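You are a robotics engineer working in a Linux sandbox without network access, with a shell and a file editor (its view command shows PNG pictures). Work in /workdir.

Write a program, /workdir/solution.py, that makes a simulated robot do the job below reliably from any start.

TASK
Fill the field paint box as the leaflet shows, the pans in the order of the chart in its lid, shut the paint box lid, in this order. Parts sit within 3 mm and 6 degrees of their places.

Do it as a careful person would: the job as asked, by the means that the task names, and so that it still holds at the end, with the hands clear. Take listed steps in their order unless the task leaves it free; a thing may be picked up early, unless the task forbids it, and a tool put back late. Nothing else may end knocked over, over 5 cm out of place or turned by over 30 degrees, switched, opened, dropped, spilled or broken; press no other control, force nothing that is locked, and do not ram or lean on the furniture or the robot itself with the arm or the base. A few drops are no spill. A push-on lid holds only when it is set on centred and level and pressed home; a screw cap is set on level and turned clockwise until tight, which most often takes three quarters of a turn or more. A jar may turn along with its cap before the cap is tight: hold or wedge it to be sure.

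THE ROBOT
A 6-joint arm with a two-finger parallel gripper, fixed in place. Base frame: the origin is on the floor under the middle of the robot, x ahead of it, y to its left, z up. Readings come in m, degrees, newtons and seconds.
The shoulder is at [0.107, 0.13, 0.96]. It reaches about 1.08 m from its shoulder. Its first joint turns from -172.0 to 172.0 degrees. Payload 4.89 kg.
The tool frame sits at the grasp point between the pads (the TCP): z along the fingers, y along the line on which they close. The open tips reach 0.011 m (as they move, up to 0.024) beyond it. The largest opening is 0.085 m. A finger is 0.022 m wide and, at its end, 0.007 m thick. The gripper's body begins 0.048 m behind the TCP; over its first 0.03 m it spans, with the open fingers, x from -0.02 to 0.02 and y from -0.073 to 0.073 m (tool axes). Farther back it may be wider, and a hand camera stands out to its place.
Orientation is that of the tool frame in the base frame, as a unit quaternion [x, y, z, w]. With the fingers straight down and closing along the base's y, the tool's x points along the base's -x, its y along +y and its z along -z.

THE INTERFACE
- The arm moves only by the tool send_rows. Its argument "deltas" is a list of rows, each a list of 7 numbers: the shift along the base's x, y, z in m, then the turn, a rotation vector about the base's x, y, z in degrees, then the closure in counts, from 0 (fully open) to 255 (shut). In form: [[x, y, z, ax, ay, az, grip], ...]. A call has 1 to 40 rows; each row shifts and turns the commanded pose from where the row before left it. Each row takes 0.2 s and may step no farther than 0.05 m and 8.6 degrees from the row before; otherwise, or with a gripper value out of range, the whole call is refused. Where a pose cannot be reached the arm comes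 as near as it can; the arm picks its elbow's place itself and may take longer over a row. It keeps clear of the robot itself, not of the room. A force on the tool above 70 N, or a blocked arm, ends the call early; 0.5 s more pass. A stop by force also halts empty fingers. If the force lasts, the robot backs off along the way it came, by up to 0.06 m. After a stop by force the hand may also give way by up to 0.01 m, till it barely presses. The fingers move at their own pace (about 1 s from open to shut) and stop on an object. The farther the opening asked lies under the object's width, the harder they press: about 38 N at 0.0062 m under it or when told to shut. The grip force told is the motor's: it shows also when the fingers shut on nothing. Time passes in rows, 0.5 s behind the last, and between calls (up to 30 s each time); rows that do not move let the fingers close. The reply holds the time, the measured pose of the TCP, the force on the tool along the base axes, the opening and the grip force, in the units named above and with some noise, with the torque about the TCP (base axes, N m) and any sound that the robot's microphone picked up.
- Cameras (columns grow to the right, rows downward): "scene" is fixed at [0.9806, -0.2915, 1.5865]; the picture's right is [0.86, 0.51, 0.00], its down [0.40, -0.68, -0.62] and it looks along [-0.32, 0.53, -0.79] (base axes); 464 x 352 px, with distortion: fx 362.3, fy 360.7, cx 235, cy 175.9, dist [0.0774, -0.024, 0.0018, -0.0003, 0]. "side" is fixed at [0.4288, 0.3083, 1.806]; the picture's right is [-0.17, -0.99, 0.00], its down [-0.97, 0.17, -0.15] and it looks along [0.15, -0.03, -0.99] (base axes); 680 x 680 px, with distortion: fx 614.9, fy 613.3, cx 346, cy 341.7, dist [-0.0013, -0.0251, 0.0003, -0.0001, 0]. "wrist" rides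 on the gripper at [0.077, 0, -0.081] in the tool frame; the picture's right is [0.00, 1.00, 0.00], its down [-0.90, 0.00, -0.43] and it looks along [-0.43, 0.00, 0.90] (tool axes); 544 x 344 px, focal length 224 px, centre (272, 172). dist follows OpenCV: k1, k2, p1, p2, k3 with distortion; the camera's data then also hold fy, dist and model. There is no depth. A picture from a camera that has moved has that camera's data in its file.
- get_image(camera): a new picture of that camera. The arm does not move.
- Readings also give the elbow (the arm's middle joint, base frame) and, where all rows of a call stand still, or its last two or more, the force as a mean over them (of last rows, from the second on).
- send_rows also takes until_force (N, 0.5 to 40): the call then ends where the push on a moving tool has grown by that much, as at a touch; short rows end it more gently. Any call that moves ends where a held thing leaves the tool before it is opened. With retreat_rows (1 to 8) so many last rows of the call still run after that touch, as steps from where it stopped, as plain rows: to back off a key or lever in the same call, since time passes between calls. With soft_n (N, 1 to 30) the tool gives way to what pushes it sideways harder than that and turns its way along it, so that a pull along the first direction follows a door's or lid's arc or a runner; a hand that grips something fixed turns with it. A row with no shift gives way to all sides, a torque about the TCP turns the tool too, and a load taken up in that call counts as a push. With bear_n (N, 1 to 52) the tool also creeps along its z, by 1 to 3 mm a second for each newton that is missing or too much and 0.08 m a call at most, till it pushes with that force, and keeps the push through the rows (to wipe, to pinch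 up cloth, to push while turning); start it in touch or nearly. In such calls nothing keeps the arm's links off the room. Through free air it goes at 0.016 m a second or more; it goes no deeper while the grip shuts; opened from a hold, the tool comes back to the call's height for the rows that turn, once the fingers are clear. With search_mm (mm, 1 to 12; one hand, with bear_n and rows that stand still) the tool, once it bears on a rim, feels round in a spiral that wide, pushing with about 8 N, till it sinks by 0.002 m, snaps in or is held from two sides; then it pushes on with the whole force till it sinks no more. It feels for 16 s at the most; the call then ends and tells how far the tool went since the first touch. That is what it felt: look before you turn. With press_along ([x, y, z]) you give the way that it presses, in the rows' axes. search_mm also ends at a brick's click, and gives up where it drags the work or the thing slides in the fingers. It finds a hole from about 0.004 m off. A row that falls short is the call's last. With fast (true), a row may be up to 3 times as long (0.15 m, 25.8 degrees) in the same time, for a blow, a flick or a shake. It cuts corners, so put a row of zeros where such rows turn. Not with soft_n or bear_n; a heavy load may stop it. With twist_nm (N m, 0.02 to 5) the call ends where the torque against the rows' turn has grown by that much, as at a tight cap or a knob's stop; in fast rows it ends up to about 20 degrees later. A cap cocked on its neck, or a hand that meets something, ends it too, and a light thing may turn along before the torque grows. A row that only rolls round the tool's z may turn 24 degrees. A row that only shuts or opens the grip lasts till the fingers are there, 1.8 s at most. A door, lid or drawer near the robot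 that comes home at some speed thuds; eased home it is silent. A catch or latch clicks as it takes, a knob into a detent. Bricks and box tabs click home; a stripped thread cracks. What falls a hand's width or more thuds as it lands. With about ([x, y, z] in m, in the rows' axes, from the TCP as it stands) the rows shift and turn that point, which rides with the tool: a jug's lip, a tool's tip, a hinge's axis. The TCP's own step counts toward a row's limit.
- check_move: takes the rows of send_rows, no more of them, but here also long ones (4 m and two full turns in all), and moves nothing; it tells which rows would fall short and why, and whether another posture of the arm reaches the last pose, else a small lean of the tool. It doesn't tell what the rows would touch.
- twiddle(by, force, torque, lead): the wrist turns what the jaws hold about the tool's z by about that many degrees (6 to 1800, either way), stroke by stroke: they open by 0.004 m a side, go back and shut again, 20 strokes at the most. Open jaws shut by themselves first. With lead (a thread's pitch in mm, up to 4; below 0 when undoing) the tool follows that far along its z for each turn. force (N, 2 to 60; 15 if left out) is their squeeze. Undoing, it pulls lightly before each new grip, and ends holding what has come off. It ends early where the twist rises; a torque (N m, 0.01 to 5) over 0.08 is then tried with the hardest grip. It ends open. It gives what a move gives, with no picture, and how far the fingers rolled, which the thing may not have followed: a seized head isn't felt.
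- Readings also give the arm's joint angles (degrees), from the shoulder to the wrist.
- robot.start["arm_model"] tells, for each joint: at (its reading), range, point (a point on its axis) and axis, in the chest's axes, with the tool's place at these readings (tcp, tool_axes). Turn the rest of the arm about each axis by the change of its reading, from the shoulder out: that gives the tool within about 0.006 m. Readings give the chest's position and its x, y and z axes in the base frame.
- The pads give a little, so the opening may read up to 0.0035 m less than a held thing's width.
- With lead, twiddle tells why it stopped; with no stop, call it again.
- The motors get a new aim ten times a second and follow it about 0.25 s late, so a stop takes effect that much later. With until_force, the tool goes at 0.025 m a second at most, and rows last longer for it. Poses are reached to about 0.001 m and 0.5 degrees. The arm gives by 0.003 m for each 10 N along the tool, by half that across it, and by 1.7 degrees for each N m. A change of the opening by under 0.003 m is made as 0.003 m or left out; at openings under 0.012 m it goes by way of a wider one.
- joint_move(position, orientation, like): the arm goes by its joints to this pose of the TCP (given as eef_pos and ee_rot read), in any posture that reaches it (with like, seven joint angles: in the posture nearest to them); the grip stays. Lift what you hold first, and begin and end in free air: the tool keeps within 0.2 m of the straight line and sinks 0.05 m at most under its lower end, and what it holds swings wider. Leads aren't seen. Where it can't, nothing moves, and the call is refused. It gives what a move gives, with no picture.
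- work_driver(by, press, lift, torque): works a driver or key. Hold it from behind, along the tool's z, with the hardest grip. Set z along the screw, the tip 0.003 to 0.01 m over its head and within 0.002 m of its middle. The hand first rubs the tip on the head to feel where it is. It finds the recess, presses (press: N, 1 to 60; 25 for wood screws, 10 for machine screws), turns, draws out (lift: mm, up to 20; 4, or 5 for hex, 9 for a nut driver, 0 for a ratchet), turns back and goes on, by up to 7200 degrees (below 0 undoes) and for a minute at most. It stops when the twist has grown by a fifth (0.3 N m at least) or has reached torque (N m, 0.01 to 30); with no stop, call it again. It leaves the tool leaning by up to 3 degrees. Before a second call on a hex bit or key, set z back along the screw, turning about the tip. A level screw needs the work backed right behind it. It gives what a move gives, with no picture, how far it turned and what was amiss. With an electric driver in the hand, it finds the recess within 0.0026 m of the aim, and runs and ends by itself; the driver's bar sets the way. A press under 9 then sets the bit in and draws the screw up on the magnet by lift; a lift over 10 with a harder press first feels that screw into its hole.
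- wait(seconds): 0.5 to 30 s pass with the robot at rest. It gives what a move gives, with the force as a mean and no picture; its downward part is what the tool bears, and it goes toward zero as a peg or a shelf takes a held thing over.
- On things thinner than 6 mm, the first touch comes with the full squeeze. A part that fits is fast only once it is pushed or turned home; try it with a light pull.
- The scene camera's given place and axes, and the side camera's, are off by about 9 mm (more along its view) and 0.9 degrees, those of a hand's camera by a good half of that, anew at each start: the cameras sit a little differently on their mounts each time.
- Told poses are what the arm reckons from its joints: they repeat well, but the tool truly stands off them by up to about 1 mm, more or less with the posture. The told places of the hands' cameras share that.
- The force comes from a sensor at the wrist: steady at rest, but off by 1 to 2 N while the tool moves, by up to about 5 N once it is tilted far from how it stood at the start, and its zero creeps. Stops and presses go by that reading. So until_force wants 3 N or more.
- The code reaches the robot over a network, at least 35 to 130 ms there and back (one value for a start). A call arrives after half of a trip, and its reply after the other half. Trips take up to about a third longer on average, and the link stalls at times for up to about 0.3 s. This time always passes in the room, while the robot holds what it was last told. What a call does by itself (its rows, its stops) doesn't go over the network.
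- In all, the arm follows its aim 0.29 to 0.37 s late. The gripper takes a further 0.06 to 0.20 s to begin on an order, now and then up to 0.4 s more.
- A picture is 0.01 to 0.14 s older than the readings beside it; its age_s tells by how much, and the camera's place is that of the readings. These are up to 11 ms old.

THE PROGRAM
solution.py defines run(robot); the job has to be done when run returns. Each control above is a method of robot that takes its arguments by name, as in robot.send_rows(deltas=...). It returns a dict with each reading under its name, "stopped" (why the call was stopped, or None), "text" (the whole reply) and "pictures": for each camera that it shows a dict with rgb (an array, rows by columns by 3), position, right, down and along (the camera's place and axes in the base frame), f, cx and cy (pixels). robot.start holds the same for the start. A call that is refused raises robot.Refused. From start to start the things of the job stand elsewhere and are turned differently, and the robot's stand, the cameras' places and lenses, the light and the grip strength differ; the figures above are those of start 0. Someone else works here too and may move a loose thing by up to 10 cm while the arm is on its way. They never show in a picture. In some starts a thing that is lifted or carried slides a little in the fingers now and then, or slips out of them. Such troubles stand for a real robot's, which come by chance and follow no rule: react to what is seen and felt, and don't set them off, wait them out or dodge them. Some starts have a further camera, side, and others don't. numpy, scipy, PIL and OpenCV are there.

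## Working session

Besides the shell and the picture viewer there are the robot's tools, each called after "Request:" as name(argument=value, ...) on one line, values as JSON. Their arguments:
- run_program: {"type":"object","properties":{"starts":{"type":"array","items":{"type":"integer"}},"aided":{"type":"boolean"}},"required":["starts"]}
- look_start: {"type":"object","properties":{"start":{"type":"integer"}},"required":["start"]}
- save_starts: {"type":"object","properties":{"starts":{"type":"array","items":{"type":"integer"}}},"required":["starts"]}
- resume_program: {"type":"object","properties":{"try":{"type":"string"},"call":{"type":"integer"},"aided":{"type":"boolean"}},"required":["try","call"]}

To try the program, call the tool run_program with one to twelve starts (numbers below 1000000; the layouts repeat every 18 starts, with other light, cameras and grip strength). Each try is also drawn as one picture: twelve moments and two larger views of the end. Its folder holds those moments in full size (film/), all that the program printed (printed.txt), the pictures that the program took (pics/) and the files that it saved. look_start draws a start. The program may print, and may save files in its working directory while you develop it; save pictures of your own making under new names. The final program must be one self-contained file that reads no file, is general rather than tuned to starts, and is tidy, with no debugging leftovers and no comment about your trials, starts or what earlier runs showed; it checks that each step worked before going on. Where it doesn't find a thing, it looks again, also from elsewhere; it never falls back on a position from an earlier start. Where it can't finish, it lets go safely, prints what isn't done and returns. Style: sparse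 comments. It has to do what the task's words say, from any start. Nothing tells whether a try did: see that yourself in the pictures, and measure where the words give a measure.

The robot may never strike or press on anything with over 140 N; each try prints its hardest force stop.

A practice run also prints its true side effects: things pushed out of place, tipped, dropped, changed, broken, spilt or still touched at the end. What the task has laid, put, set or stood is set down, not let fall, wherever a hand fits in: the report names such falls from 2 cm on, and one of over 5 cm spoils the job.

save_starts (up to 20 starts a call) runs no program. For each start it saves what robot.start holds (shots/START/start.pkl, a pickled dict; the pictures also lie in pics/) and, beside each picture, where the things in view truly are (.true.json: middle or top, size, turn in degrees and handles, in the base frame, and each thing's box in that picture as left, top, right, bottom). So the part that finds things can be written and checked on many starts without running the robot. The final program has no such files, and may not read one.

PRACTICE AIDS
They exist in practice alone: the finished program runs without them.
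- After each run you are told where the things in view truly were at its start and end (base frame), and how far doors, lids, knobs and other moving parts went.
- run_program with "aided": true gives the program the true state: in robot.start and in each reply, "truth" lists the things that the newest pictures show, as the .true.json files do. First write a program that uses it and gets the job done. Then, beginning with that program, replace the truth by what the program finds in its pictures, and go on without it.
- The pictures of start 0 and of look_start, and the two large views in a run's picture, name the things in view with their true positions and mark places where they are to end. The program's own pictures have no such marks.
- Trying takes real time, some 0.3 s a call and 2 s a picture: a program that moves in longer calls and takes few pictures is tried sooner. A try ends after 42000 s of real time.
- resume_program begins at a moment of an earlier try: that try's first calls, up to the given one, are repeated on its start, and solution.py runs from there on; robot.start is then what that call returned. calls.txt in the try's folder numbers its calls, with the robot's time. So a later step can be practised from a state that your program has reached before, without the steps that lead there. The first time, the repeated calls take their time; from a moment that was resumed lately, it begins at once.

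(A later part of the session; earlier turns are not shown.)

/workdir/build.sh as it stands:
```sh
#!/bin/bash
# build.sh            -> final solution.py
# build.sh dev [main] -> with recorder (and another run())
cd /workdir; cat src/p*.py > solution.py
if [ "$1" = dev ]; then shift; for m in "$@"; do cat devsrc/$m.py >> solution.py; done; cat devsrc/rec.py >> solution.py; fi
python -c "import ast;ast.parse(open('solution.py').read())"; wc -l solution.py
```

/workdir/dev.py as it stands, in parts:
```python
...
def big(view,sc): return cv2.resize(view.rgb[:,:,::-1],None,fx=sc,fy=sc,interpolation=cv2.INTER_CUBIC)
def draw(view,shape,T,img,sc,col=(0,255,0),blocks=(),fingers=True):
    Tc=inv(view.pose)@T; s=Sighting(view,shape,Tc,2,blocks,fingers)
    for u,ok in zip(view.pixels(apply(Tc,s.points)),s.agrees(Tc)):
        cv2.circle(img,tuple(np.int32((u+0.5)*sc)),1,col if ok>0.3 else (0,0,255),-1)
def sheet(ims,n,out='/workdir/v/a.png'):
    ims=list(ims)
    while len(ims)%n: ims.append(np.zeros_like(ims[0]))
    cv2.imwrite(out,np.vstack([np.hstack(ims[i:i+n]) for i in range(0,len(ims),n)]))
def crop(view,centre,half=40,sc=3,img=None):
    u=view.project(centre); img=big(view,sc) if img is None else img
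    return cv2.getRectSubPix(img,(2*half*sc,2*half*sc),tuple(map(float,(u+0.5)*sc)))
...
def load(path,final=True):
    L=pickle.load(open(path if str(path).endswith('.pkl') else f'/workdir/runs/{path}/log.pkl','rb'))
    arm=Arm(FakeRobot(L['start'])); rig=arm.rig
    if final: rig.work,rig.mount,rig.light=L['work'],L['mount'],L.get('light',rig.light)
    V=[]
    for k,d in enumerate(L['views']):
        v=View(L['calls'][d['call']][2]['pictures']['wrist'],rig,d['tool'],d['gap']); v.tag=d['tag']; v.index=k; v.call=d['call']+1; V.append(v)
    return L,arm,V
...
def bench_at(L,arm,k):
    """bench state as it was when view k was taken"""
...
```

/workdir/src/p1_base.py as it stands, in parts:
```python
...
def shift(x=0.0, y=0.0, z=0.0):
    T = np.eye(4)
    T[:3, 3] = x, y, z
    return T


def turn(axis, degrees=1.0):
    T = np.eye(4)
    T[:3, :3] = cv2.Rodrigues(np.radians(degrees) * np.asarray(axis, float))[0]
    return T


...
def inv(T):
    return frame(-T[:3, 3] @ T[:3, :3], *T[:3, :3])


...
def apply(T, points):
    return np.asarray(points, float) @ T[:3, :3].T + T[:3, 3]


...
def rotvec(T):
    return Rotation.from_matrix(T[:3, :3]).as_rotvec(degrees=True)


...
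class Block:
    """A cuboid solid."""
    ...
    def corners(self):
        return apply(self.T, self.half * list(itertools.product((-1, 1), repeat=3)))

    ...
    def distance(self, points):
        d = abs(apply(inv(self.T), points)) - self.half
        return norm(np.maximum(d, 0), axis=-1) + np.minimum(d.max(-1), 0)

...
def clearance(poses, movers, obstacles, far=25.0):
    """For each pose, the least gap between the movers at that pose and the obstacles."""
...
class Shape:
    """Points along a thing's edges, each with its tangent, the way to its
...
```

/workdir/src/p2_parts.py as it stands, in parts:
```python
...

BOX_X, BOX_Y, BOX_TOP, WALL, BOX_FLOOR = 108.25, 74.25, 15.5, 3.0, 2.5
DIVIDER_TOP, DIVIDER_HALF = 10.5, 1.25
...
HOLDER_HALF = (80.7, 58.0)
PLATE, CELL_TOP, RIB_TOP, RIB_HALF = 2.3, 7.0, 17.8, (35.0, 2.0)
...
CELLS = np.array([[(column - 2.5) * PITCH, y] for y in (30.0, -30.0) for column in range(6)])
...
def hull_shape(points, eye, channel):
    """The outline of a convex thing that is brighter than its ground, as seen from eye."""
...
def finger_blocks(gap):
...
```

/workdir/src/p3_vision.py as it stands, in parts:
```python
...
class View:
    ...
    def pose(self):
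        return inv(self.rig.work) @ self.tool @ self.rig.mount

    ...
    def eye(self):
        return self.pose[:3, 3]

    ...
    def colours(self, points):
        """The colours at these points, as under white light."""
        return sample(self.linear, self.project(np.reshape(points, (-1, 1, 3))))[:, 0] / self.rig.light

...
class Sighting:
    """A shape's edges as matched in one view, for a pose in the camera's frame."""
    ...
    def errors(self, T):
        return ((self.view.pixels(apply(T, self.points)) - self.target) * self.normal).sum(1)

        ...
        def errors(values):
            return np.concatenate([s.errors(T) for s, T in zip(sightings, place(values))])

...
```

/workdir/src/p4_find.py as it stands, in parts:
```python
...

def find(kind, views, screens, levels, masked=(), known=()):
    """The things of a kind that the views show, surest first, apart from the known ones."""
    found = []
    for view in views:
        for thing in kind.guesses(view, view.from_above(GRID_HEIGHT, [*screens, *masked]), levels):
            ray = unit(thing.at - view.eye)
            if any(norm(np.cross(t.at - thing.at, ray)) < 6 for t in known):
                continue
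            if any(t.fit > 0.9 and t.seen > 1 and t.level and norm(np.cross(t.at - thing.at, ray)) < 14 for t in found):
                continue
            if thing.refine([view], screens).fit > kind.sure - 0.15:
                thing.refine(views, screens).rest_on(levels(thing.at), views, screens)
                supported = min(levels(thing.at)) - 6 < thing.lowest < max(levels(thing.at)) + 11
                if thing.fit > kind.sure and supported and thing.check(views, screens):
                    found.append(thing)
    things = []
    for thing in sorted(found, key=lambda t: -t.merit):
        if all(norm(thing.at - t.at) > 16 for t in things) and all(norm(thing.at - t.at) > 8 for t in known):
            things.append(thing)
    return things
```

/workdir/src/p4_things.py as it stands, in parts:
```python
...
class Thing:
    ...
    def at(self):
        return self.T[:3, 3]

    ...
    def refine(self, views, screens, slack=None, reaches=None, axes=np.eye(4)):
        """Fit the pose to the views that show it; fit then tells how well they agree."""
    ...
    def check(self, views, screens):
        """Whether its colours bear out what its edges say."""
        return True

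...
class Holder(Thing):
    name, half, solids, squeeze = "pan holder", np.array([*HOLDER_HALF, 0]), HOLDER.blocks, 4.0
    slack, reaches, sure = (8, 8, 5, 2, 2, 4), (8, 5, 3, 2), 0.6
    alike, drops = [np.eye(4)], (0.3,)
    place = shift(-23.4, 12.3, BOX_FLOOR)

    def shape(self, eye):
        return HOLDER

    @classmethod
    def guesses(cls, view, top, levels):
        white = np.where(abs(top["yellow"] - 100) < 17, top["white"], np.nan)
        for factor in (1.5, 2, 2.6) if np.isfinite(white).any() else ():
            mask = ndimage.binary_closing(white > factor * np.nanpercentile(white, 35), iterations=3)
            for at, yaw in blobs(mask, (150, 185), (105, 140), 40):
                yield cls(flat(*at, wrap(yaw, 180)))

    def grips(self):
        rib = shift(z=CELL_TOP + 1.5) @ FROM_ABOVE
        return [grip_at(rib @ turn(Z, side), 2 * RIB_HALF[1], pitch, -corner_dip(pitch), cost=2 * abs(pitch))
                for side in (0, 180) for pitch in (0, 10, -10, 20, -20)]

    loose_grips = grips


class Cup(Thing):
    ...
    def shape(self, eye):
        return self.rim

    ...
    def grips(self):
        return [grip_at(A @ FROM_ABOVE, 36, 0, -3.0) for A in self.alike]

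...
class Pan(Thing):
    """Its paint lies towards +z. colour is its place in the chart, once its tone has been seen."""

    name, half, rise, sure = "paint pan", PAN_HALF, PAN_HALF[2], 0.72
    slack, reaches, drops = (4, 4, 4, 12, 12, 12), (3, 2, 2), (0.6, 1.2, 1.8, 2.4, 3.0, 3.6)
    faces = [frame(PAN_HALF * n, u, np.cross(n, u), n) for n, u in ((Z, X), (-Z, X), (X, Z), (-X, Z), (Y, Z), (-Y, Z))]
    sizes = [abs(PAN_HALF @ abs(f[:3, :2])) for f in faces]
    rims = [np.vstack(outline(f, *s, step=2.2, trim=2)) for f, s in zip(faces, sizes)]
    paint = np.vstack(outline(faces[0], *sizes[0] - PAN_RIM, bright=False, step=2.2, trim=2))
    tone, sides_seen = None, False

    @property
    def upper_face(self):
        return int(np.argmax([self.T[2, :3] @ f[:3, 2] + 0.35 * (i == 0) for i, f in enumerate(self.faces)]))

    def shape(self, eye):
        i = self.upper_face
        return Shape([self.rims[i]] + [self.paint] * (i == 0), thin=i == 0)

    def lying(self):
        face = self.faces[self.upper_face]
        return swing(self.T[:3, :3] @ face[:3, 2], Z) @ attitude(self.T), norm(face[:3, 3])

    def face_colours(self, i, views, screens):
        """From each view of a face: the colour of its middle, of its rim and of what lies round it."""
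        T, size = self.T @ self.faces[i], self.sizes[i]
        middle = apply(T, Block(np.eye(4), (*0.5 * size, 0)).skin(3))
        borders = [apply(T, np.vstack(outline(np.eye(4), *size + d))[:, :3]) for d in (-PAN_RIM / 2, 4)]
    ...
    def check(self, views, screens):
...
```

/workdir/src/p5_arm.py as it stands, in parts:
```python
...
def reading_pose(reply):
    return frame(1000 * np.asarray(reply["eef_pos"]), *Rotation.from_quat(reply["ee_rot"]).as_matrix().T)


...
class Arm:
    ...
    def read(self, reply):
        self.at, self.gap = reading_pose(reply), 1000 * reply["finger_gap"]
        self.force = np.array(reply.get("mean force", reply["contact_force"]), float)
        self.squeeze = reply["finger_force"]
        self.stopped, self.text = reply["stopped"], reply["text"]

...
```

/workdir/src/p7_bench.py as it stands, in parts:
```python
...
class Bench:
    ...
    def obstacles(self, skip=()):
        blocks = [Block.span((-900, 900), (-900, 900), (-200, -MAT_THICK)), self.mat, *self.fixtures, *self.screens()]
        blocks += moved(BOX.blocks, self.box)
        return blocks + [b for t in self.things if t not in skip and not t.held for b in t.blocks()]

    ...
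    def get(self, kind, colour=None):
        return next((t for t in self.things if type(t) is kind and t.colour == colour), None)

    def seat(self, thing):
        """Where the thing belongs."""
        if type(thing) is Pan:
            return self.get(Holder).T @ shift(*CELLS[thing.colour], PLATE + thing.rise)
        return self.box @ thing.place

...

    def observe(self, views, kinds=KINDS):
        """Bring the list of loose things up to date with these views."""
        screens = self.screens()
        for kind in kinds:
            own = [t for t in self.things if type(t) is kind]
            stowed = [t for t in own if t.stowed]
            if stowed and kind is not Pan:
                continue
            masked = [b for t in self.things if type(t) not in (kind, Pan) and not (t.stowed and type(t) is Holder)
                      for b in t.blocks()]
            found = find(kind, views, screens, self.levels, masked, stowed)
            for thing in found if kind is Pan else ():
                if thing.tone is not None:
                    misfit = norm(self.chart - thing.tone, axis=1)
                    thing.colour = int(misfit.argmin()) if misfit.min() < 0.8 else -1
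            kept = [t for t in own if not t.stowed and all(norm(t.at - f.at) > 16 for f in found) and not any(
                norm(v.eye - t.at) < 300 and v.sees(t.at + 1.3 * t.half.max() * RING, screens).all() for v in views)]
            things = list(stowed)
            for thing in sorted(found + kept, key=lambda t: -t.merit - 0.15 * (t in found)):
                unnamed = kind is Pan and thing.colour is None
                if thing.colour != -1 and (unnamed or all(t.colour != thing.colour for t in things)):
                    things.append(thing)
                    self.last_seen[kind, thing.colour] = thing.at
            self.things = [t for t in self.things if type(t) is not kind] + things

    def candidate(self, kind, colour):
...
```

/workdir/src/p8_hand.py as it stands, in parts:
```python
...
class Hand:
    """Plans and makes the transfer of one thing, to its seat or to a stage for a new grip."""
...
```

```bash
cd /workdir && cat runs/009_start0/log.txt | cut -c1-220
```

```text
c34 v16 stock ((lder None) (onge None) (rush None) (tube None) ( cup None) ( pan 2) ( pan 7) ( pan 0) ( pan 4) ( pan 3) ( pan 5) ( pan 9) ( pan 11) ( pan 1) ( pan 6) ( pan 10) ( pan 8) ( pan None) ( pan None)) [-14.2 440
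c38 v18 == pan holder None (None [-235.2 119.3 8.0] 0.97 False 0.35)
c38 v18 plan 0.35 20.00 False
c40 v19 pregrasp 0.98 [0.2 -0.2 0.1] -0.02
c48 v19 gripped 4.00 33.90 [-0.4 0.1 0.5] [-0.1 0.7 -0.4]
c51 v20 held 0.88 [0.2 0.2 0.1] [-0.2 0.1 0.1] 4.00 34.10
c51 v20 track box [0.4 -0.3 0.1 0.0 0.0 -0.0] 0.66 1.00 (113 72)
c51 v20 drop 0.30
c57 v20 down True [-0.4 -0.2 3.5] [0.4 0.1 1.1]
c58 v20 opened 7.90 0.10 [-0.2 -0.2 1.7]
c61 v21 track box [0.0 -0.1 -0.1 -0.0 0.0 0.1] 0.83 0.99 (177 74)
c61 v21 track holder [0.5 0.0 1.2 0.0 0.0 0.1] 0.97 360
c61 v21 verify 0.97 [0.5 0.2 1.3] (1.38 0.25)
c65 v23 == paint pan 0 (0 [-267.8 -49.7 6.0] 1.00 True 0.00)
c65 v23 plan 0.00 46 False
c67 v24 pregrasp 0.00 [0.7 -0.4 -0.0] -0.33
c67 v24 it is not where it was
c71 v26 == paint pan 0 None
c75 v28 == paint pan 0 (0 [-192.7 -26.9 6.0] 0.98 True 0.00)
c75 v28 plan 0.00 40.00 [-260.0 -40.0 6.0]
c77 v29 pregrasp 1.00 [-0.1 -0.1 0.0] 0.10
c82 v29 gripped 29.90 16.90 [-0.1 -0.4 0.6] [0.3 -0.2 0.7]
c85 v30 held 0.77 [-0.0 -0.0 -0.2] [0.1 -3.2 0.0] 29.90 16.90
c85 v30 drop 0.60
c87 v30 down True [-0.6 -0.8 0.8] [0.5 -0.2 0.2]
c88 v30 opened 34.10 0.10 [-0.6 -0.8 0.6]
c93 v32 == paint pan 0 (0 [-258.9 -40.1 6.0] 1.00 True 0.00)
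c93 v32 plan 0.00 46.00 [-260.0 -40.0 6.0]
c95 v33 pregrasp 1.00 [-0.1 0.0 0.0] -0.32
c101 v33 gripped 29.90 17.00 [-0.3 -0.2 1.0] [0.4 0.3 -0.7]
c104 v34 held 0.47 [-0.4 -0.0 -0.1] [-0.2 -0.4 0.4] 29.90 17.10
c104 v34 drop 0.60
c106 v34 down True [-0.1 -0.2 -0.5] [-0.1 0.3 0.3]
c107 v34 opened 34.10 0.00 [-0.1 -0.1 -0.5]
c112 v36 == paint pan 0 (0 [-260.1 -39.6 6.0] 1.00 True 0.00)
c112 v36 plan 0.00 46.00 [-260.0 -40.0 6.0]
c114 v37 pregrasp 1.00 [-0.0 0.2 0.0] 0.00
c119 v37 gripped 29.90 17.10 [0.1 -0.1 0.9] [0.9 -0.1 -0.2]
c122 v38 held 0.67 [-0.2 0.0 -0.2] [0.2 -3.1 -0.1] 29.90 17.30
c122 v38 drop 0.60
c129 v38 down True [-0.2 -0.7 -0.4] [0.4 -0.2 0.7]
c130 v38 opened 34.10 0.00 [-0.1 -0.6 -0.1]
c135 v40 == paint pan 0 (0 [-259.4 -39.8 6.0] 1.00 True 0.00)
c135 v40 plan 0.00 46.00 [-260.0 -40.0 6.0]
c137 v41 pregrasp 1.00 [0.3 -0.1 0.0] 0.26
c145 v41 gripped 29.90 17.40 [0.4 -0.1 0.5] [0.2 0.5 -0.5]
c148 v42 held 0.44 [-0.5 -0.0 -0.3] [0.1 -3.6 -0.0] 29.90 18.30
c148 v42 drop 0.60
c150 v42 down True [-0.5 -0.3 0.1] [-0.5 -0.2 0.7]
c151 v42 opened 34.10 0.00 [-0.6 -0.4 0.2]
c156 v44 == paint pan 0 (0 [-260.5 -40.3 6.0] 1.00 True 0.00)
c156 v44 plan 0.00 46.00 [-260.0 -40.0 6.0]
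c158 v45 pregrasp 1.00 [-0.1 0.2 0.0] 0.18
c166 v45 gripped 29.90 17.00 [-0.0 0.1 0.6] [0.1 -1.0 -0.8]
c169 v46 held 0.54 [-0.4 0.0 -0.3] [0.1 -4.2 -0.0] 29.90 17.20
c169 v46 drop 0.60
c173 v46 down True [-0.3 0.2 0.2] [-0.1 0.5 0.5]
c174 v46 opened 34.10 0.00 [-0.3 0.2 0.2]
c179 v48 == paint pan 0 (0 [-259.4 -39.3 6.0] 1.00 True 0.00)
c179 v48 plan 0.00 46.00 [-260.0 -40.0 6.0]
c181 v49 pregrasp 1.00 [0.2 -0.0 0.0] 0.54
c189 v49 gripped 29.90 17.10 [0.4 -0.2 0.6] [0.6 -0.3 -0.7]
c192 v50 held 0.58 [-0.5 0.0 -0.2] [0.2 -2.7 -0.1] 29.90 17.30
c192 v50 drop 0.60
c199 v50 down True [-0.1 0.9 0.4] [-0.2 0.5 -0.0]
c200 v50 opened 34.10 0.10 [-0.1 0.9 0.5]
c205 v52 == paint pan 1 (1 [229.7 -133.9 6.0] 0.97 True 0.00)
c205 v52 plan 0.00 46 False
c207 v53 pregrasp 1.00 [0.2 0.2 0.0] -0.12
c210 v53 gripped 29.90 17.40 [0.3 -0.2 0.1] [-0.1 0.6 -0.3]
c213 v54 held 0.73 [-0.2 -0.0 -0.2] [-0.3 -1.6 0.3] 29.90 17.10
c213 v54 track box [0.1 -0.3 0.2 -0.0 -0.0 0.1] 0.85 0.96 (125 69)
c213 v54 track holder [-0.2 -0.4 0.2 0.0 -0.0 -0.1] 0.97 340
```

```bash
cd /workdir && cat > t1.py <<'E'
from dev import *
L,arm,V=load('009_start0'); b=bench_at(L,arm,54); h=Hand(b)
print(b.box[:3,3],b.lid_angle,b.get(Holder).at)
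t=[t for t in b.things if t.held][0]
for k in (0,1,2,6,7):
  t.colour=k
  for drop in (0.6,2.4,3.6):
    T=shift(z=drop)@b.seat(t)@t.grips()[0].T
    obs=b.obstacles([t]); F=finger_blocks(33.6)
    r=[(round(clearance(T[None],[f],[o])[0],1),i,j) for i,f in enumerate(F) for j,o in enumerate(obs)]
    print(k,drop,[tuple(map(float,x)) for x in sorted(r)[:3]])
print([(j,o.T[:3,3].round(),o.half.round()) for j,o in enumerate(obs) if j in {x[2] for x in sorted(r)[:6]}|{10,11,12,13,14}])
sheet([big(V[k],2) for k in (20,21,53,54)],2)
E
python t1.py
```

```text
[ 0.45 -0.38  0.02] 114.91265631468237 [-22.51  12.07   3.85]
0 0.6 [(-13.0, 0.0, 83.0), (-7.3, 1.0, 83.0), (-2.6, 0.0, 77.0)]
0 2.4 [(-11.2, 0.0, 83.0), (-5.5, 1.0, 83.0), (-0.8, 0.0, 77.0)]
0 3.6 [(-10.0, 0.0, 83.0), (-4.3, 1.0, 83.0), (0.4, 0.0, 77.0)]
1 0.6 [(-2.3, 0.0, 77.0), (-1.1, 1.0, 29.0), (3.5, 5.0, 16.0)]
1 2.4 [(-0.5, 0.0, 77.0), (0.7, 1.0, 29.0), (3.7, 0.0, 29.0)]
1 3.6 [(0.7, 0.0, 77.0), (1.9, 1.0, 29.0), (3.7, 0.0, 29.0)]
2 0.6 [(-1.1, 1.0, 29.0), (2.7, 0.0, 82.0), (3.5, 5.0, 16.0)]
2 2.4 [(0.7, 1.0, 29.0), (3.7, 0.0, 29.0), (4.3, 5.0, 16.0)]
2 3.6 [(1.9, 1.0, 29.0), (3.7, 0.0, 29.0), (4.5, 4.0, 22.0)]
6 0.6 [(-7.7, 5.0, 83.0), (-2.6, 4.0, 83.0), (0.6, 0.0, 76.0)]
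6 2.4 [(-5.9, 5.0, 83.0), (-2.6, 4.0, 83.0), (2.4, 0.0, 76.0)]
6 3.6 [(-4.8, 5.0, 83.0), (-2.5, 4.0, 83.0), (3.6, 0.0, 76.0)]
7 0.6 [(-1.1, 5.0, 29.0), (3.7, 0.0, 39.0), (3.7, 0.0, 42.0)]
7 2.4 [(0.7, 5.0, 29.0), (3.7, 4.0, 29.0), (5.5, 0.0, 39.0)]
7 3.6 [(1.9, 5.0, 29.0), (3.7, 4.0, 29.0), (6.7, 0.0, 39.0)]
[(10, array([-235.,  119.,    4.]), array([90., 48.,  4.])), (11, array([202., 150.,   6.]), array([ 5., 13.,  6.])), (12, array([270., 149.,   6.]), array([ 5., 13.,  6.])), (13, array([  0., 114.,  79.]), array([108.,  74.,   1.])), (14, array([-106.,  110.,   81.]), array([ 2., 74.,  6.])), (29, array([-22.,  12.,  13.]), array([35.,  2.,  9.])), (39, array([-22., -35.,   7.]), array([81.,  1.,  4.])), (40, array([-22.,  -1.,   7.]), array([81.,  1.,  4.])), (42, array([-75., -18.,   8.]), array([ 2., 16.,  4.])), (43, array([-49., -18.,   7.]), array([ 2., 16.,  4.]))]
```

View /workdir/v/a.png

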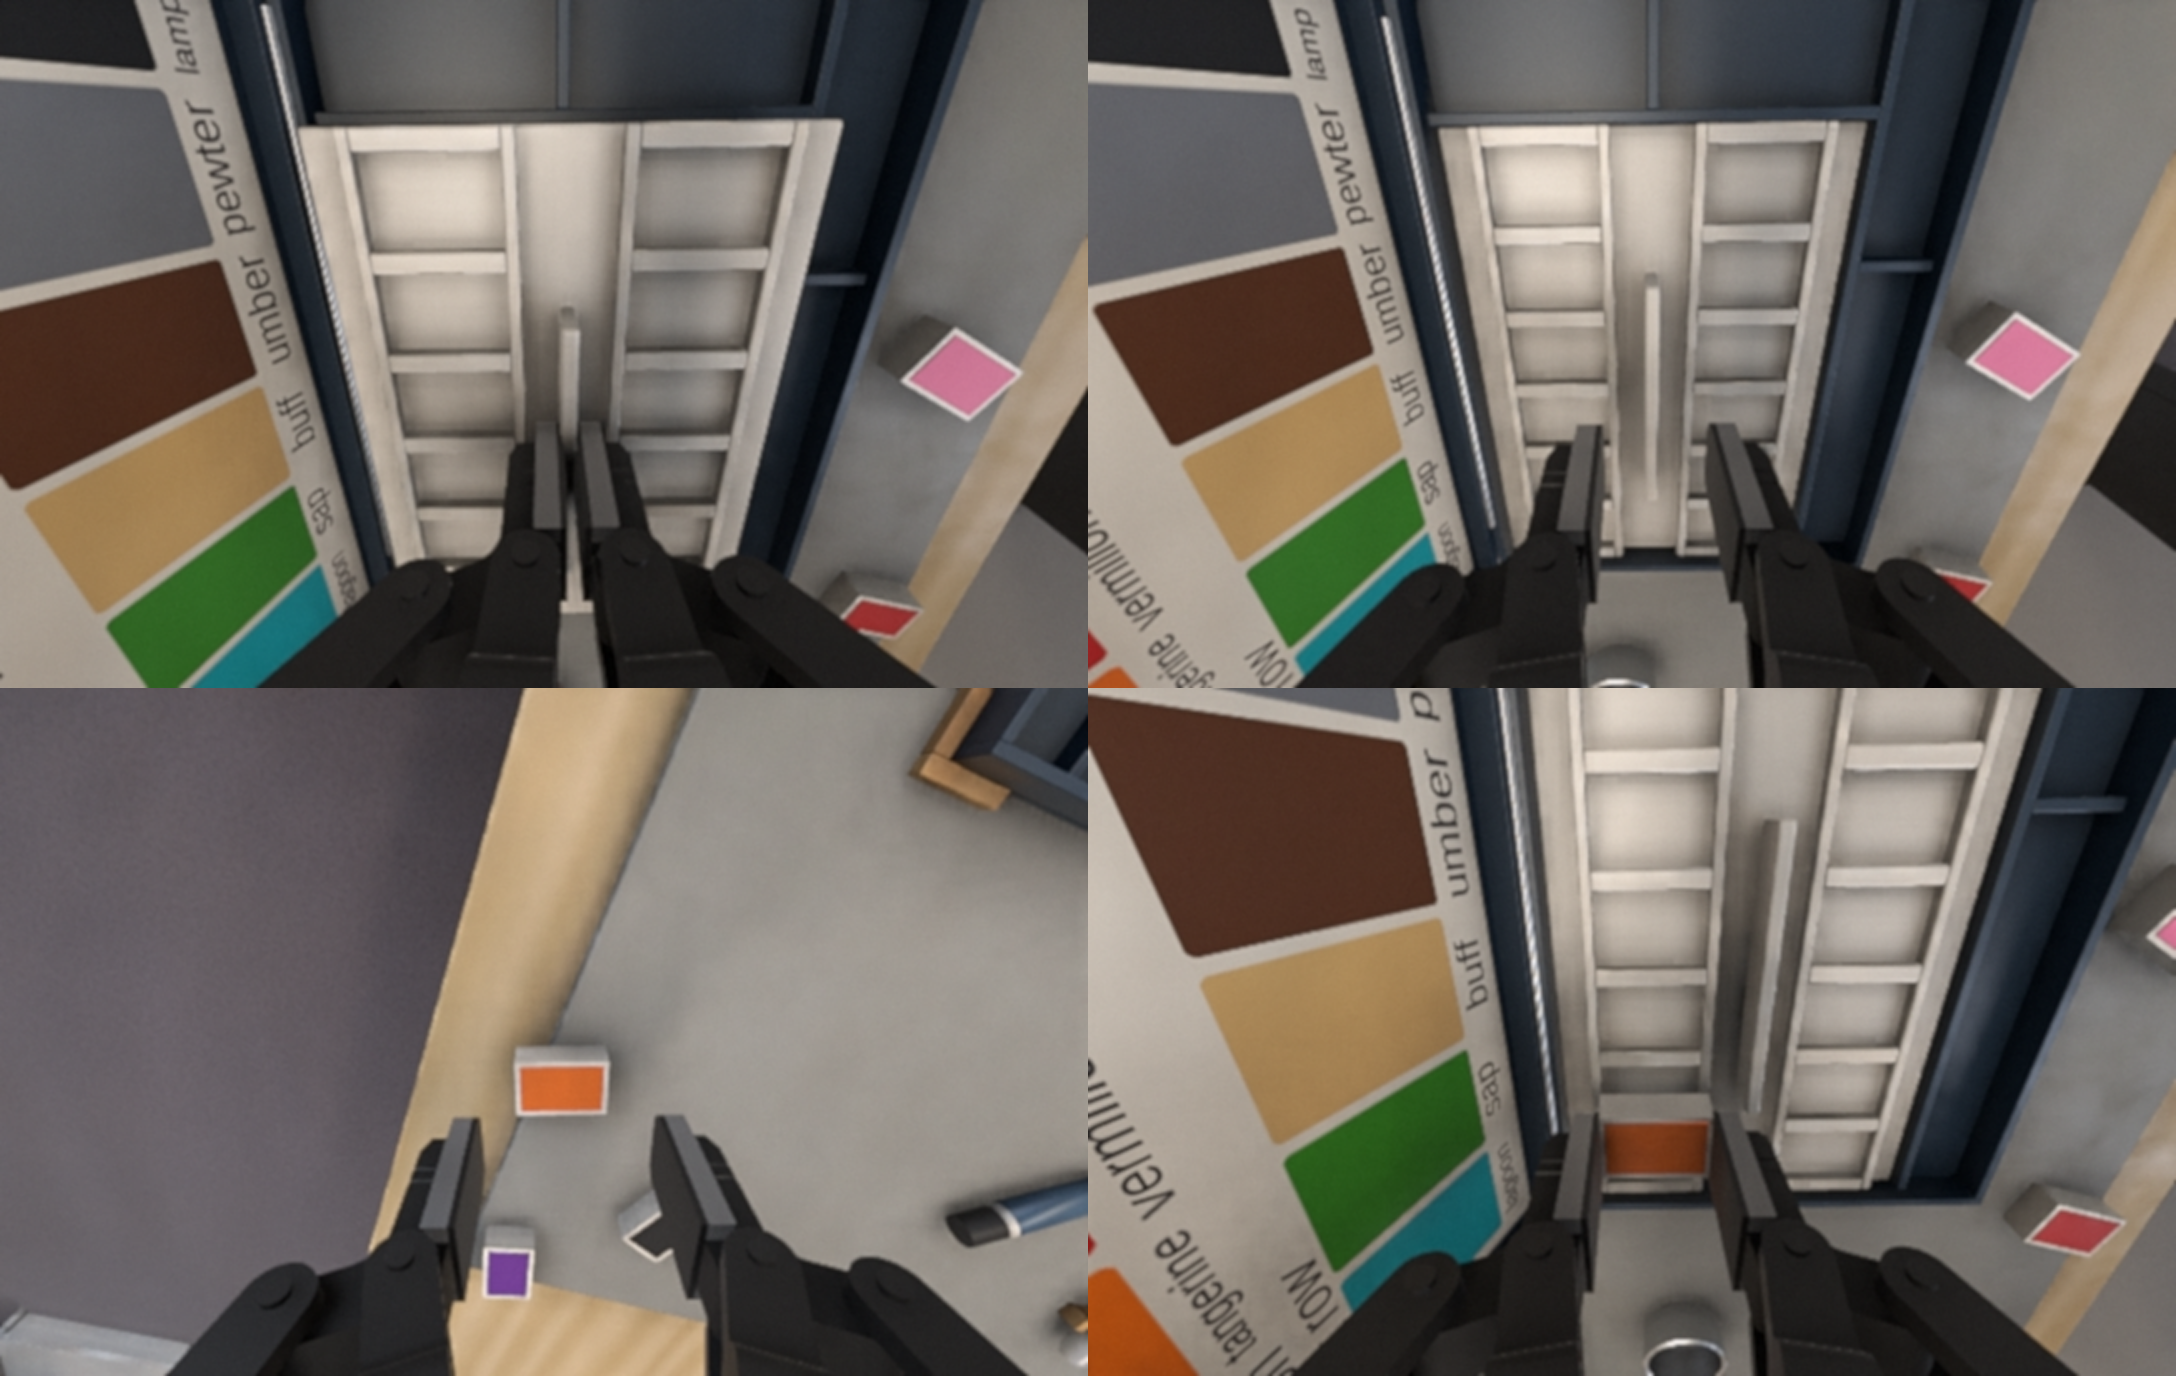

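```bash
cd /workdir && sed -i 's/BOX_FLOOR = 108.25, 74.25, 15.5, 3.0, 2.5/BOX_FLOOR = 108.25, 74.25, 15.5, 3.0, 3.9/; s/place = shift(-23.4, 12.3, BOX_FLOOR)/place = shift(-23.3, 12.3, BOX_FLOOR)/' src/p*.py && cat > t1.py <<'E'
from dev import *
L,arm,V=load('009_start0')
prev=set()
for k in range(17,55):
    b=bench_at(L,arm,k); cur={(t.name[-5:],t.colour,tuple(map(int,t.at.round()//5*5))):t for t in b.things}
    new=[(c[0],c[1],c[2],round(float(cur[c].fit),2),cur[c].seen) for c in cur if c not in prev and (c[0]!='t pan' or c[1] is None)]
    if new: print(k,new)
    prev=set(cur)
ims=[]
for k in (30,34,42,54):
    b=bench_at(L,arm,k); t=[t for t in b.things if t.held][0]; p=apply(arm.pose,(0,0,22))
    ims.append(crop(V[k],p,40,4))
sheet(ims,4)
E
python t1.py
```

```text
17 [('older', None, (-235, 115, 5), 0.94, 4), ('ponge', None, (360, 120, 5), 0.76, 4), ('brush', None, (235, 145, 10), 0.72, 3), (' tube', None, (215, 70, 5), 0.85, 4), ('r cup', None, (-200, 25, 5), 0.69, 4), ('t pan', None, (475, 305, 0), 0.87, 1), ('t pan', None, (435, 380, 5), 0.82, 1)]
21 [('older', None, (-25, 10, 0), 0.88, 1)]
24 [('t pan', None, (-125, 15, 15), 0.87, 1), ('t pan', None, (-110, 25, 10), 0.87, 1)]
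27 [('t pan', None, (-100, -25, 5), 1.0, 1), ('t pan', None, (-110, -35, 15), 1.0, 1), ('t pan', None, (-130, -45, 25), 1.0, 1), ('t pan', None, (-115, 15, 20), 0.97, 1), ('t pan', None, (-105, -10, 20), 0.95, 1), ('t pan', None, (-95, 10, 20), 0.94, 1), ('t pan', None, (-75, 30, 5), 0.93, 1), ('t pan', None, (-130, 5, 25), 0.93, 1), ('t pan', None, (-100, 30, 5), 0.8, 1)]
29 [('t pan', None, (-105, 30, 10), 1.0, 1), ('t pan', None, (-20, 35, 5), 0.76, 2)]
33 [('t pan', None, (-110, 20, 15), 1.0, 1), ('t pan', None, (-75, 30, 10), 0.96, 1), ('t pan', None, (-115, -35, 20), 0.95, 1), ('t pan', None, (-95, -25, 5), 0.94, 1), ('t pan', None, (-105, 5, 25), 0.89, 1), ('t pan', None, (-90, 15, 15), 0.84, 1), ('t pan', None, (-95, 35, 5), 0.83, 1), ('t pan', None, (-85, 5, 5), 0.78, 1)]
37 [('t pan', None, (-115, 15, 20), 1.0, 1), ('t pan', None, (-110, -35, 15), 0.97, 1), ('t pan', None, (-100, -5, 15), 0.88, 1), ('t pan', None, (-130, -40, 25), 0.88, 1), ('t pan', None, (-85, 25, 15), 0.87, 1), ('t pan', None, (-100, 35, 5), 0.85, 1)]
41 [('t pan', None, (-105, 20, 10), 1.0, 1), ('t pan', None, (-100, -25, 5), 0.98, 1), ('t pan', None, (-80, 30, 10), 0.96, 1), ('t pan', None, (-90, 5, 5), 0.96, 1), ('t pan', None, (-125, -40, 20), 0.93, 1), ('t pan', None, (-105, -10, 20), 0.9, 1)]
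45 [('t pan', None, (-115, -35, 20), 1.0, 1), ('t pan', None, (-105, 5, 25), 0.95, 1), ('t pan', None, (-90, 15, 15), 0.89, 1), ('t pan', None, (-95, -5, 15), 0.86, 1)]
49 [('t pan', None, (-110, -35, 15), 1.0, 1), ('t pan', None, (-110, 20, 15), 1.0, 1), ('t pan', None, (-130, 5, 25), 0.86, 1), ('t pan', None, (-100, 30, 5), 0.83, 1), ('t pan', None, (-95, 20, 20), 0.78, 1)]
```

View /workdir/v/a.png

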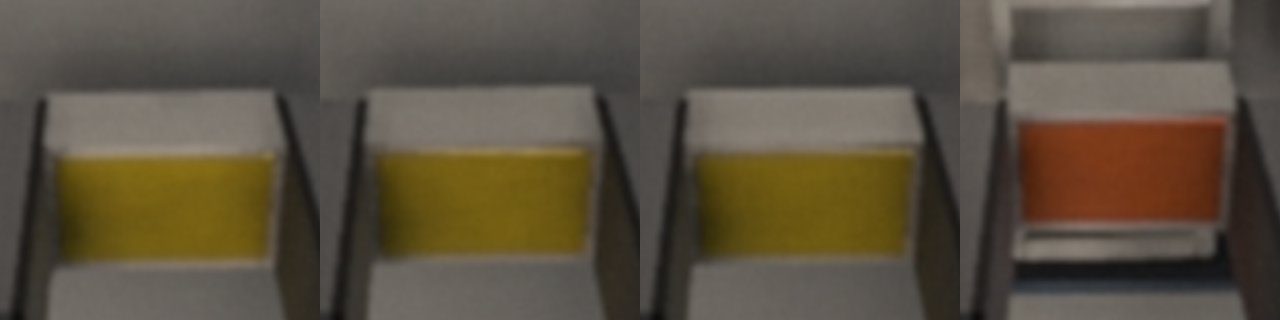

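```bash
cd /workdir && python - <<'E'
s=open('src/p4_things.py').read()
s=s.replace('''        i = self.upper_face
        return Shape([self.rims[i]] + [self.paint] * (i == 0), thin=i == 0)
''','''        i = self.upper_face
        if self.held:
            return Shape([self.paint] * bool(eye[2] > 15) + [self.silhouette(eye)])
        return Shape([self.rims[i]] + [self.paint] * (i == 0), thin=i == 0)

    def silhouette(self, eye):
        """The outline, without the rim round the paint, which is too faint in the hand's shadow."""
        edges = hull_shape(Block(np.eye(4), self.half).corners(), eye, "white")
        rows = np.column_stack([edges.points, edges.along, edges.out, edges.normal, 0 * edges.signed])
        return rows[(rows[:, 2] < self.half[2] - 0.1) | (eye[2] <= 15)]
''')
open('src/p4_things.py','w').write(s)
s=open('src/p7_bench.py').read()
s=s.replace('''            found = find(kind, views, screens, self.levels, masked, stowed)
''','''            found = find(kind, views, screens, self.levels, masked, stowed, self.plausible)
''')
s=s.replace('''            self.things = [t for t in self.things if type(t) is not kind] + things
''','''            spare = [t for t in things if kind is Pan and t.colour is None]
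            spare = spare[len(CELLS) - len(things) + len(spare):]
            self.things = [t for t in self.things if type(t) is not kind] + [t for t in things if t not in spare]
''')
s=s.replace('''    def observe(self''','''    def plausible(self, thing):
        """Rules out look-alikes: the holder's cells, and what lies far from the mat."""
        holder = self.get(Holder)
        if holder and holder.stowed and type(thing) in (Pan, Cup):
            ray = thing.at - thing.eye
            behind = apply(inv(holder.T), thing.at + ray * (holder.at[2] + CELL_TOP - thing.at[2]) / ray[2])
            if max(abs(behind[:2]) - HOLDER_HALF) < 0:
                return thing.seen > 1 and thing.fit > 0.8 and thing.lowest > holder.at[2] + PLATE - 2
        return self.mat.distance(thing.at) < 140 and apply(inv(self.leaflet.T), thing.at)[1] < 0

    def observe(self''')
open('src/p7_bench.py','w').write(s)
s=open('src/p4_find.py').read()
s=s.replace("def find(kind, views, screens, levels, masked=(), known=()):","def find(kind, views, screens, levels, masked, known, plausible):")
s=s.replace("if thing.fit > kind.sure and supported and thing.check(views, screens):","if thing.fit > kind.sure and supported and plausible(thing) and thing.check(views, screens):")
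open('src/p4_find.py','w').write(s)
E
cat > t1.py <<'E'
from dev import *
L,arm,V=load('009_start0')
for k in (30,34,38,42,46,50,54):
    b=bench_at(L,arm,k); t=[t for t in b.things if t.held][0]
    # nominal hold: thing pose at pregrasp vs tool at grip
    calls=L['calls']; c=V[k-1].call
    while calls[c][2].get('finger_force',0)<5: c+=1
    P=inv(arm.rig.work)@reading_pose(calls[c][2]); hold=inv(P)@t.T; hold=shift(y=-hold[1,3])@hold
    t.T=arm.pose@hold
    t.refine([V[k]],(),(3,.3,1.5,1,6,1),(5,3,2,2),arm.pose); h=inv(arm.pose)@t.T
    print(k,hold[:3,3],round(t.fit,2),(h-hold)[:3,3],rotvec(h@inv(hold)))
E
python t1.py; ./build.sh dev
```

```text
30 [-0.32  0.   18.48] 0.97 [-1.03  0.    0.91] [ 0.15 -2.92 -0.13]
34 [-0.39  0.   19.87] 0.92 [-1.04  0.    0.59] [-0.1  -0.9   0.15]
38 [-0.89  0.   19.38] 0.97 [-1.22 -0.    0.93] [ 0.3  -2.76 -0.21]
42 [-0.29  0.   19.76] 0.97 [-1.53  0.    0.91] [-0.04 -3.37  0.31]
46 [ 0.03  0.   19.97] 0.97 [-1.18 -0.    0.65] [ 0.2  -3.4  -0.05]
50 [-0.56  0.   19.86] 0.97 [-1.33 -0.    0.76] [ 0.2  -2.46 -0.1 ]
54 [ 0.07  0.   25.47] 0.98 [-1.25 -0.06  0.98] [-0.28 -2.21  0.22]
1860 solution.py
```

```bash
cd /workdir && cat > t1.py <<'E'
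from dev import *
L,arm,V=load('009_start0')
def prof(v,T,p,d,along,rng=4):
    s=np.arange(-rng,rng+.01,.25); pts=[apply(T,np.array(p)+s[:,None]*np.array(d)+k*np.array(along)) for k in (-4,-2,0,2,4)]
    c=np.mean([v.colours(q) for q in pts],0); return s,c
for k in (30,34,42,54,53,29):
    b=bench_at(L,arm,k)
    if k in (53,29):
        t=b.get(Pan,1 if k==53 else 0); t.refine([V[k]],(),(3,3,.05,.02,.02,4))
    else:
        t=[t for t in b.things if t.held][0]
        calls=L['calls']; c=V[k-1].call
        while calls[c][2].get('finger_force',0)<5: c+=1
        P=inv(arm.rig.work)@reading_pose(calls[c][2]); hold=inv(P)@t.T; hold=shift(y=-hold[1,3])@hold
        t.T=arm.pose@hold
    T=t.T
    if apply(inv(T),V[k].eye)[0]<0: T=T@turn(Z,180)
    out=[]
    for p,d,a in (((8.5,0,6),X,Y),((-8.5,0,6),-X,Y),((0,13.5,6),Y,X),((0,-13.5,6),-Y,X),((10,0,-6),-Z,Y)):
        s,c=prof(V[k],T,p,d,a,2.5); g=abs(np.gradient(c.min(1)))
        i=g[:-2].argmax() if d is not -Z else g.argmax(); w=g*(abs(s-s[i])<.8); out.append((w@s/w.sum()))
    print(k,np.array(out),apply(inv(T),V[k].eye))
    if k in (54,53):
        for p,d,a in (((8.5,0,6),X,Y),((-8.5,0,6),-X,Y)):
            s,c=prof(V[k],T,p,d,a,3); print(np.int32(c[::2].T))
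E
python t1.py
```

```text
30 [ 0.42  0.18 -0.    0.14 -0.71] [80.53  4.47 93.6 ]
34 [-0.4   0.31  0.    1.54 -0.79] [80.78  4.93 94.82]
42 [-0.    0.87 -0.    1.54 -1.42] [80.3   4.48 95.06]
54 [ 0.1   0.36 -0.05  0.15 -1.01] [ 79.91   5.52 100.73]
[[47 46 46 45 47 50 55 58 55 51 49 48 47]
 [ 9  9 10 10 14 22 33 44 48 48 47 46 46]
 [ 1  1  2  3  7 15 27 40 46 47 46 45 44]]
[[43 43 43 41 40 39 40 42 41 36 26 21 19]
 [ 9  9  9  9 10 12 17 24 28 29 22 19 18]
 [ 1  1  2  2  3  6 11 19 25 27 21 17 17]]
53 [ 0.12  0.04 -0.06  0.09 -0.34] [ 80.38   5.01 130.52]
[[148 146 142 136 132 135 141 147 140 125 103  88  77]
 [ 35  34  35  37  45  63  85 112 121 118 102  89  80]
 [  7   7   9  13  22  44  72 106 120 122 107  94  84]]
[[150 149 147 143 142 143 149 150 146 118  92  66  53]
 [ 35  35  36  38  45  57  78  96 111  99  84  63  52]
 [  7   7   9  11  21  35  60  84 106  98  85  64  53]]
29 [-0.02  0.12  0.01 -0.02 -0.61] [ 81.43   4.67 123.36]
```

```bash
cd /workdir && sed -i 's/    paint = np.vstack(outline(faces\[0\], /    paint = np.vstack(outline(faces[0] @ shift(z=0.5), /' src/p4_things.py && cat > t1.py <<'E'
from dev import *
L,arm,V=load('009_start0')
for k in (30,34,38,42,46,50,54):
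    b=bench_at(L,arm,k); t=[t for t in b.things if t.held][0]
    calls=L['calls']; c=V[k-1].call
    while calls[c][2].get('finger_force',0)<5: c+=1
    t.held=False; t.refine([V[k-1]],(),(3,3,.05,.02,.02,4)); t.held=True
    P=inv(arm.rig.work)@reading_pose(calls[c][2]); hold=inv(P)@t.T; hold=shift(y=-hold[1,3])@hold
    for sl in ((3,.3,1.5,1,6,1),(1,.3,.7,1,2,1)):
      t.T=arm.pose@hold
      t.refine([V[k]],(),sl,(5,3,2,2),arm.pose); h=inv(arm.pose)@t.T
      print(k,hold[:3,3],round(t.fit,2),(h-hold)[:3,3],rotvec(h@inv(hold)),end=' | ')
    print()
E
python t1.py
```

```text
30 [-0.12  0.   18.47] 1.0 [-2.12  0.    2.23] [ 0.01 -3.78  0.07] | 30 [-0.12  0.   18.47] 0.91 [-0.43  0.    0.53] [ 0.06 -2.31 -0.03] | 
34 [-0.25  0.   19.86] 0.92 [-2.1  -0.    1.97] [ 0.05 -1.78 -0.01] | 34 [-0.25  0.   19.86] 0.92 [-0.83 -0.    0.55] [-0.04 -1.    0.2 ] | 
38 [-0.73  0.   19.38] 1.0 [-2.22 -0.    2.21] [ 0.22 -3.55 -0.13] | 38 [-0.73  0.   19.38] 0.92 [-0.59 -0.    0.53] [ 0.24 -2.33 -0.18] | 
42 [-0.07  0.   19.75] 0.92 [-2.52  0.    2.08] [-0.06 -4.37  0.31] | 42 [-0.07  0.   19.75] 0.75 [-0.77  0.    0.31] [ 0.13 -2.74 -0.12] | 
46 [ 0.28  0.   19.96] 0.97 [-2.23 -0.    1.84] [ 0.17 -4.36 -0.04] | 46 [ 0.28  0.   19.96] 0.97 [-0.82 -0.    0.39] [ 0.29 -3.02 -0.28] | 
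50 [-0.35  0.   19.85] 0.97 [-2.37 -0.    2.01] [ 0.35 -3.3  -0.31] | 50 [-0.35  0.   19.85] 0.97 [-0.98 -0.    0.51] [ 0.24 -2.08 -0.19] | 
54 [ 0.25  0.   25.47] 0.95 [-2.11 -0.09  2.11] [-0.28 -3.    0.08] | 54 [ 0.25  0.   25.47] 0.71 [-0.3  -0.    0.21] [-0.25 -1.28  0.3 ] | 
```

```bash
cd /workdir && sed -i 's/faces\[0\] @ shift(z=0.5), /faces[0], /' src/p4_things.py && cat > t1.py <<'E'
from dev import *
L,arm,V=load('009_start0'); ims=[]
for k in (30,34,38,42,46,50,54):
    b=bench_at(L,arm,k); t=[t for t in b.things if t.held][0]
    calls=L['calls']; c=V[k-1].call
    while calls[c][2].get('finger_force',0)<5: c+=1
    t.held=False; t.refine([V[k-1]],(),(3,3,.05,.02,.02,4)); t.held=True
    P=inv(arm.rig.work)@reading_pose(calls[c][2]); hold=inv(P)@t.T; hold=shift(y=-hold[1,3])@hold
    T=arm.pose@hold
    if apply(inv(T),V[k].eye)[0]<0: T=T@turn(Z,180)
    sh=t.shape(apply(inv(T),V[k].eye)); Tc=inv(V[k].pose)@T; s=Sighting(V[k],sh,Tc,3); e=-s.errors(Tc); p=s.points
    groups={'near':p[:,0]==8.5,'far':p[:,0]==-8.5,'+y':p[:,1]==13.5,'-y':p[:,1]==-13.5,'bot':p[:,2]==-6,'vert':(p[:,2]>-6)&(p[:,2]<6)}
    print(k,{n:(int(g.sum()),round(float(np.median(e[g])),2)) for n,g in groups.items() if g.any()})
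    if k in(30,54):
        img=big(V[k],8); draw(V[k],sh,T,img,8); ims.append(crop(V[k],T[:3,3],34,8,img))
sheet(ims,2)
E
python t1.py
```

```text
30 {'near': (12, -0.56), 'far': (12, -0.35), 'bot': (11, -0.55)}
34 {'near': (12, 0.46), 'far': (12, -0.63), 'bot': (12, -0.94)}
38 {'near': (12, -0.38), 'far': (12, -0.56), 'bot': (11, -0.88)}
42 {'near': (12, -0.01), 'far': (12, -1.11), 'bot': (11, -1.4)}
46 {'near': (12, -0.06), 'far': (12, -1.03), 'bot': (11, -1.19)}
50 {'near': (12, 0.32), 'far': (12, -0.93), 'bot': (11, -1.16)}
54 {'near': (12, -0.07), 'far': (12, -0.44), '+y': (2, 0.02), 'bot': (12, -1.0), 'vert': (4, 0.07)}
```

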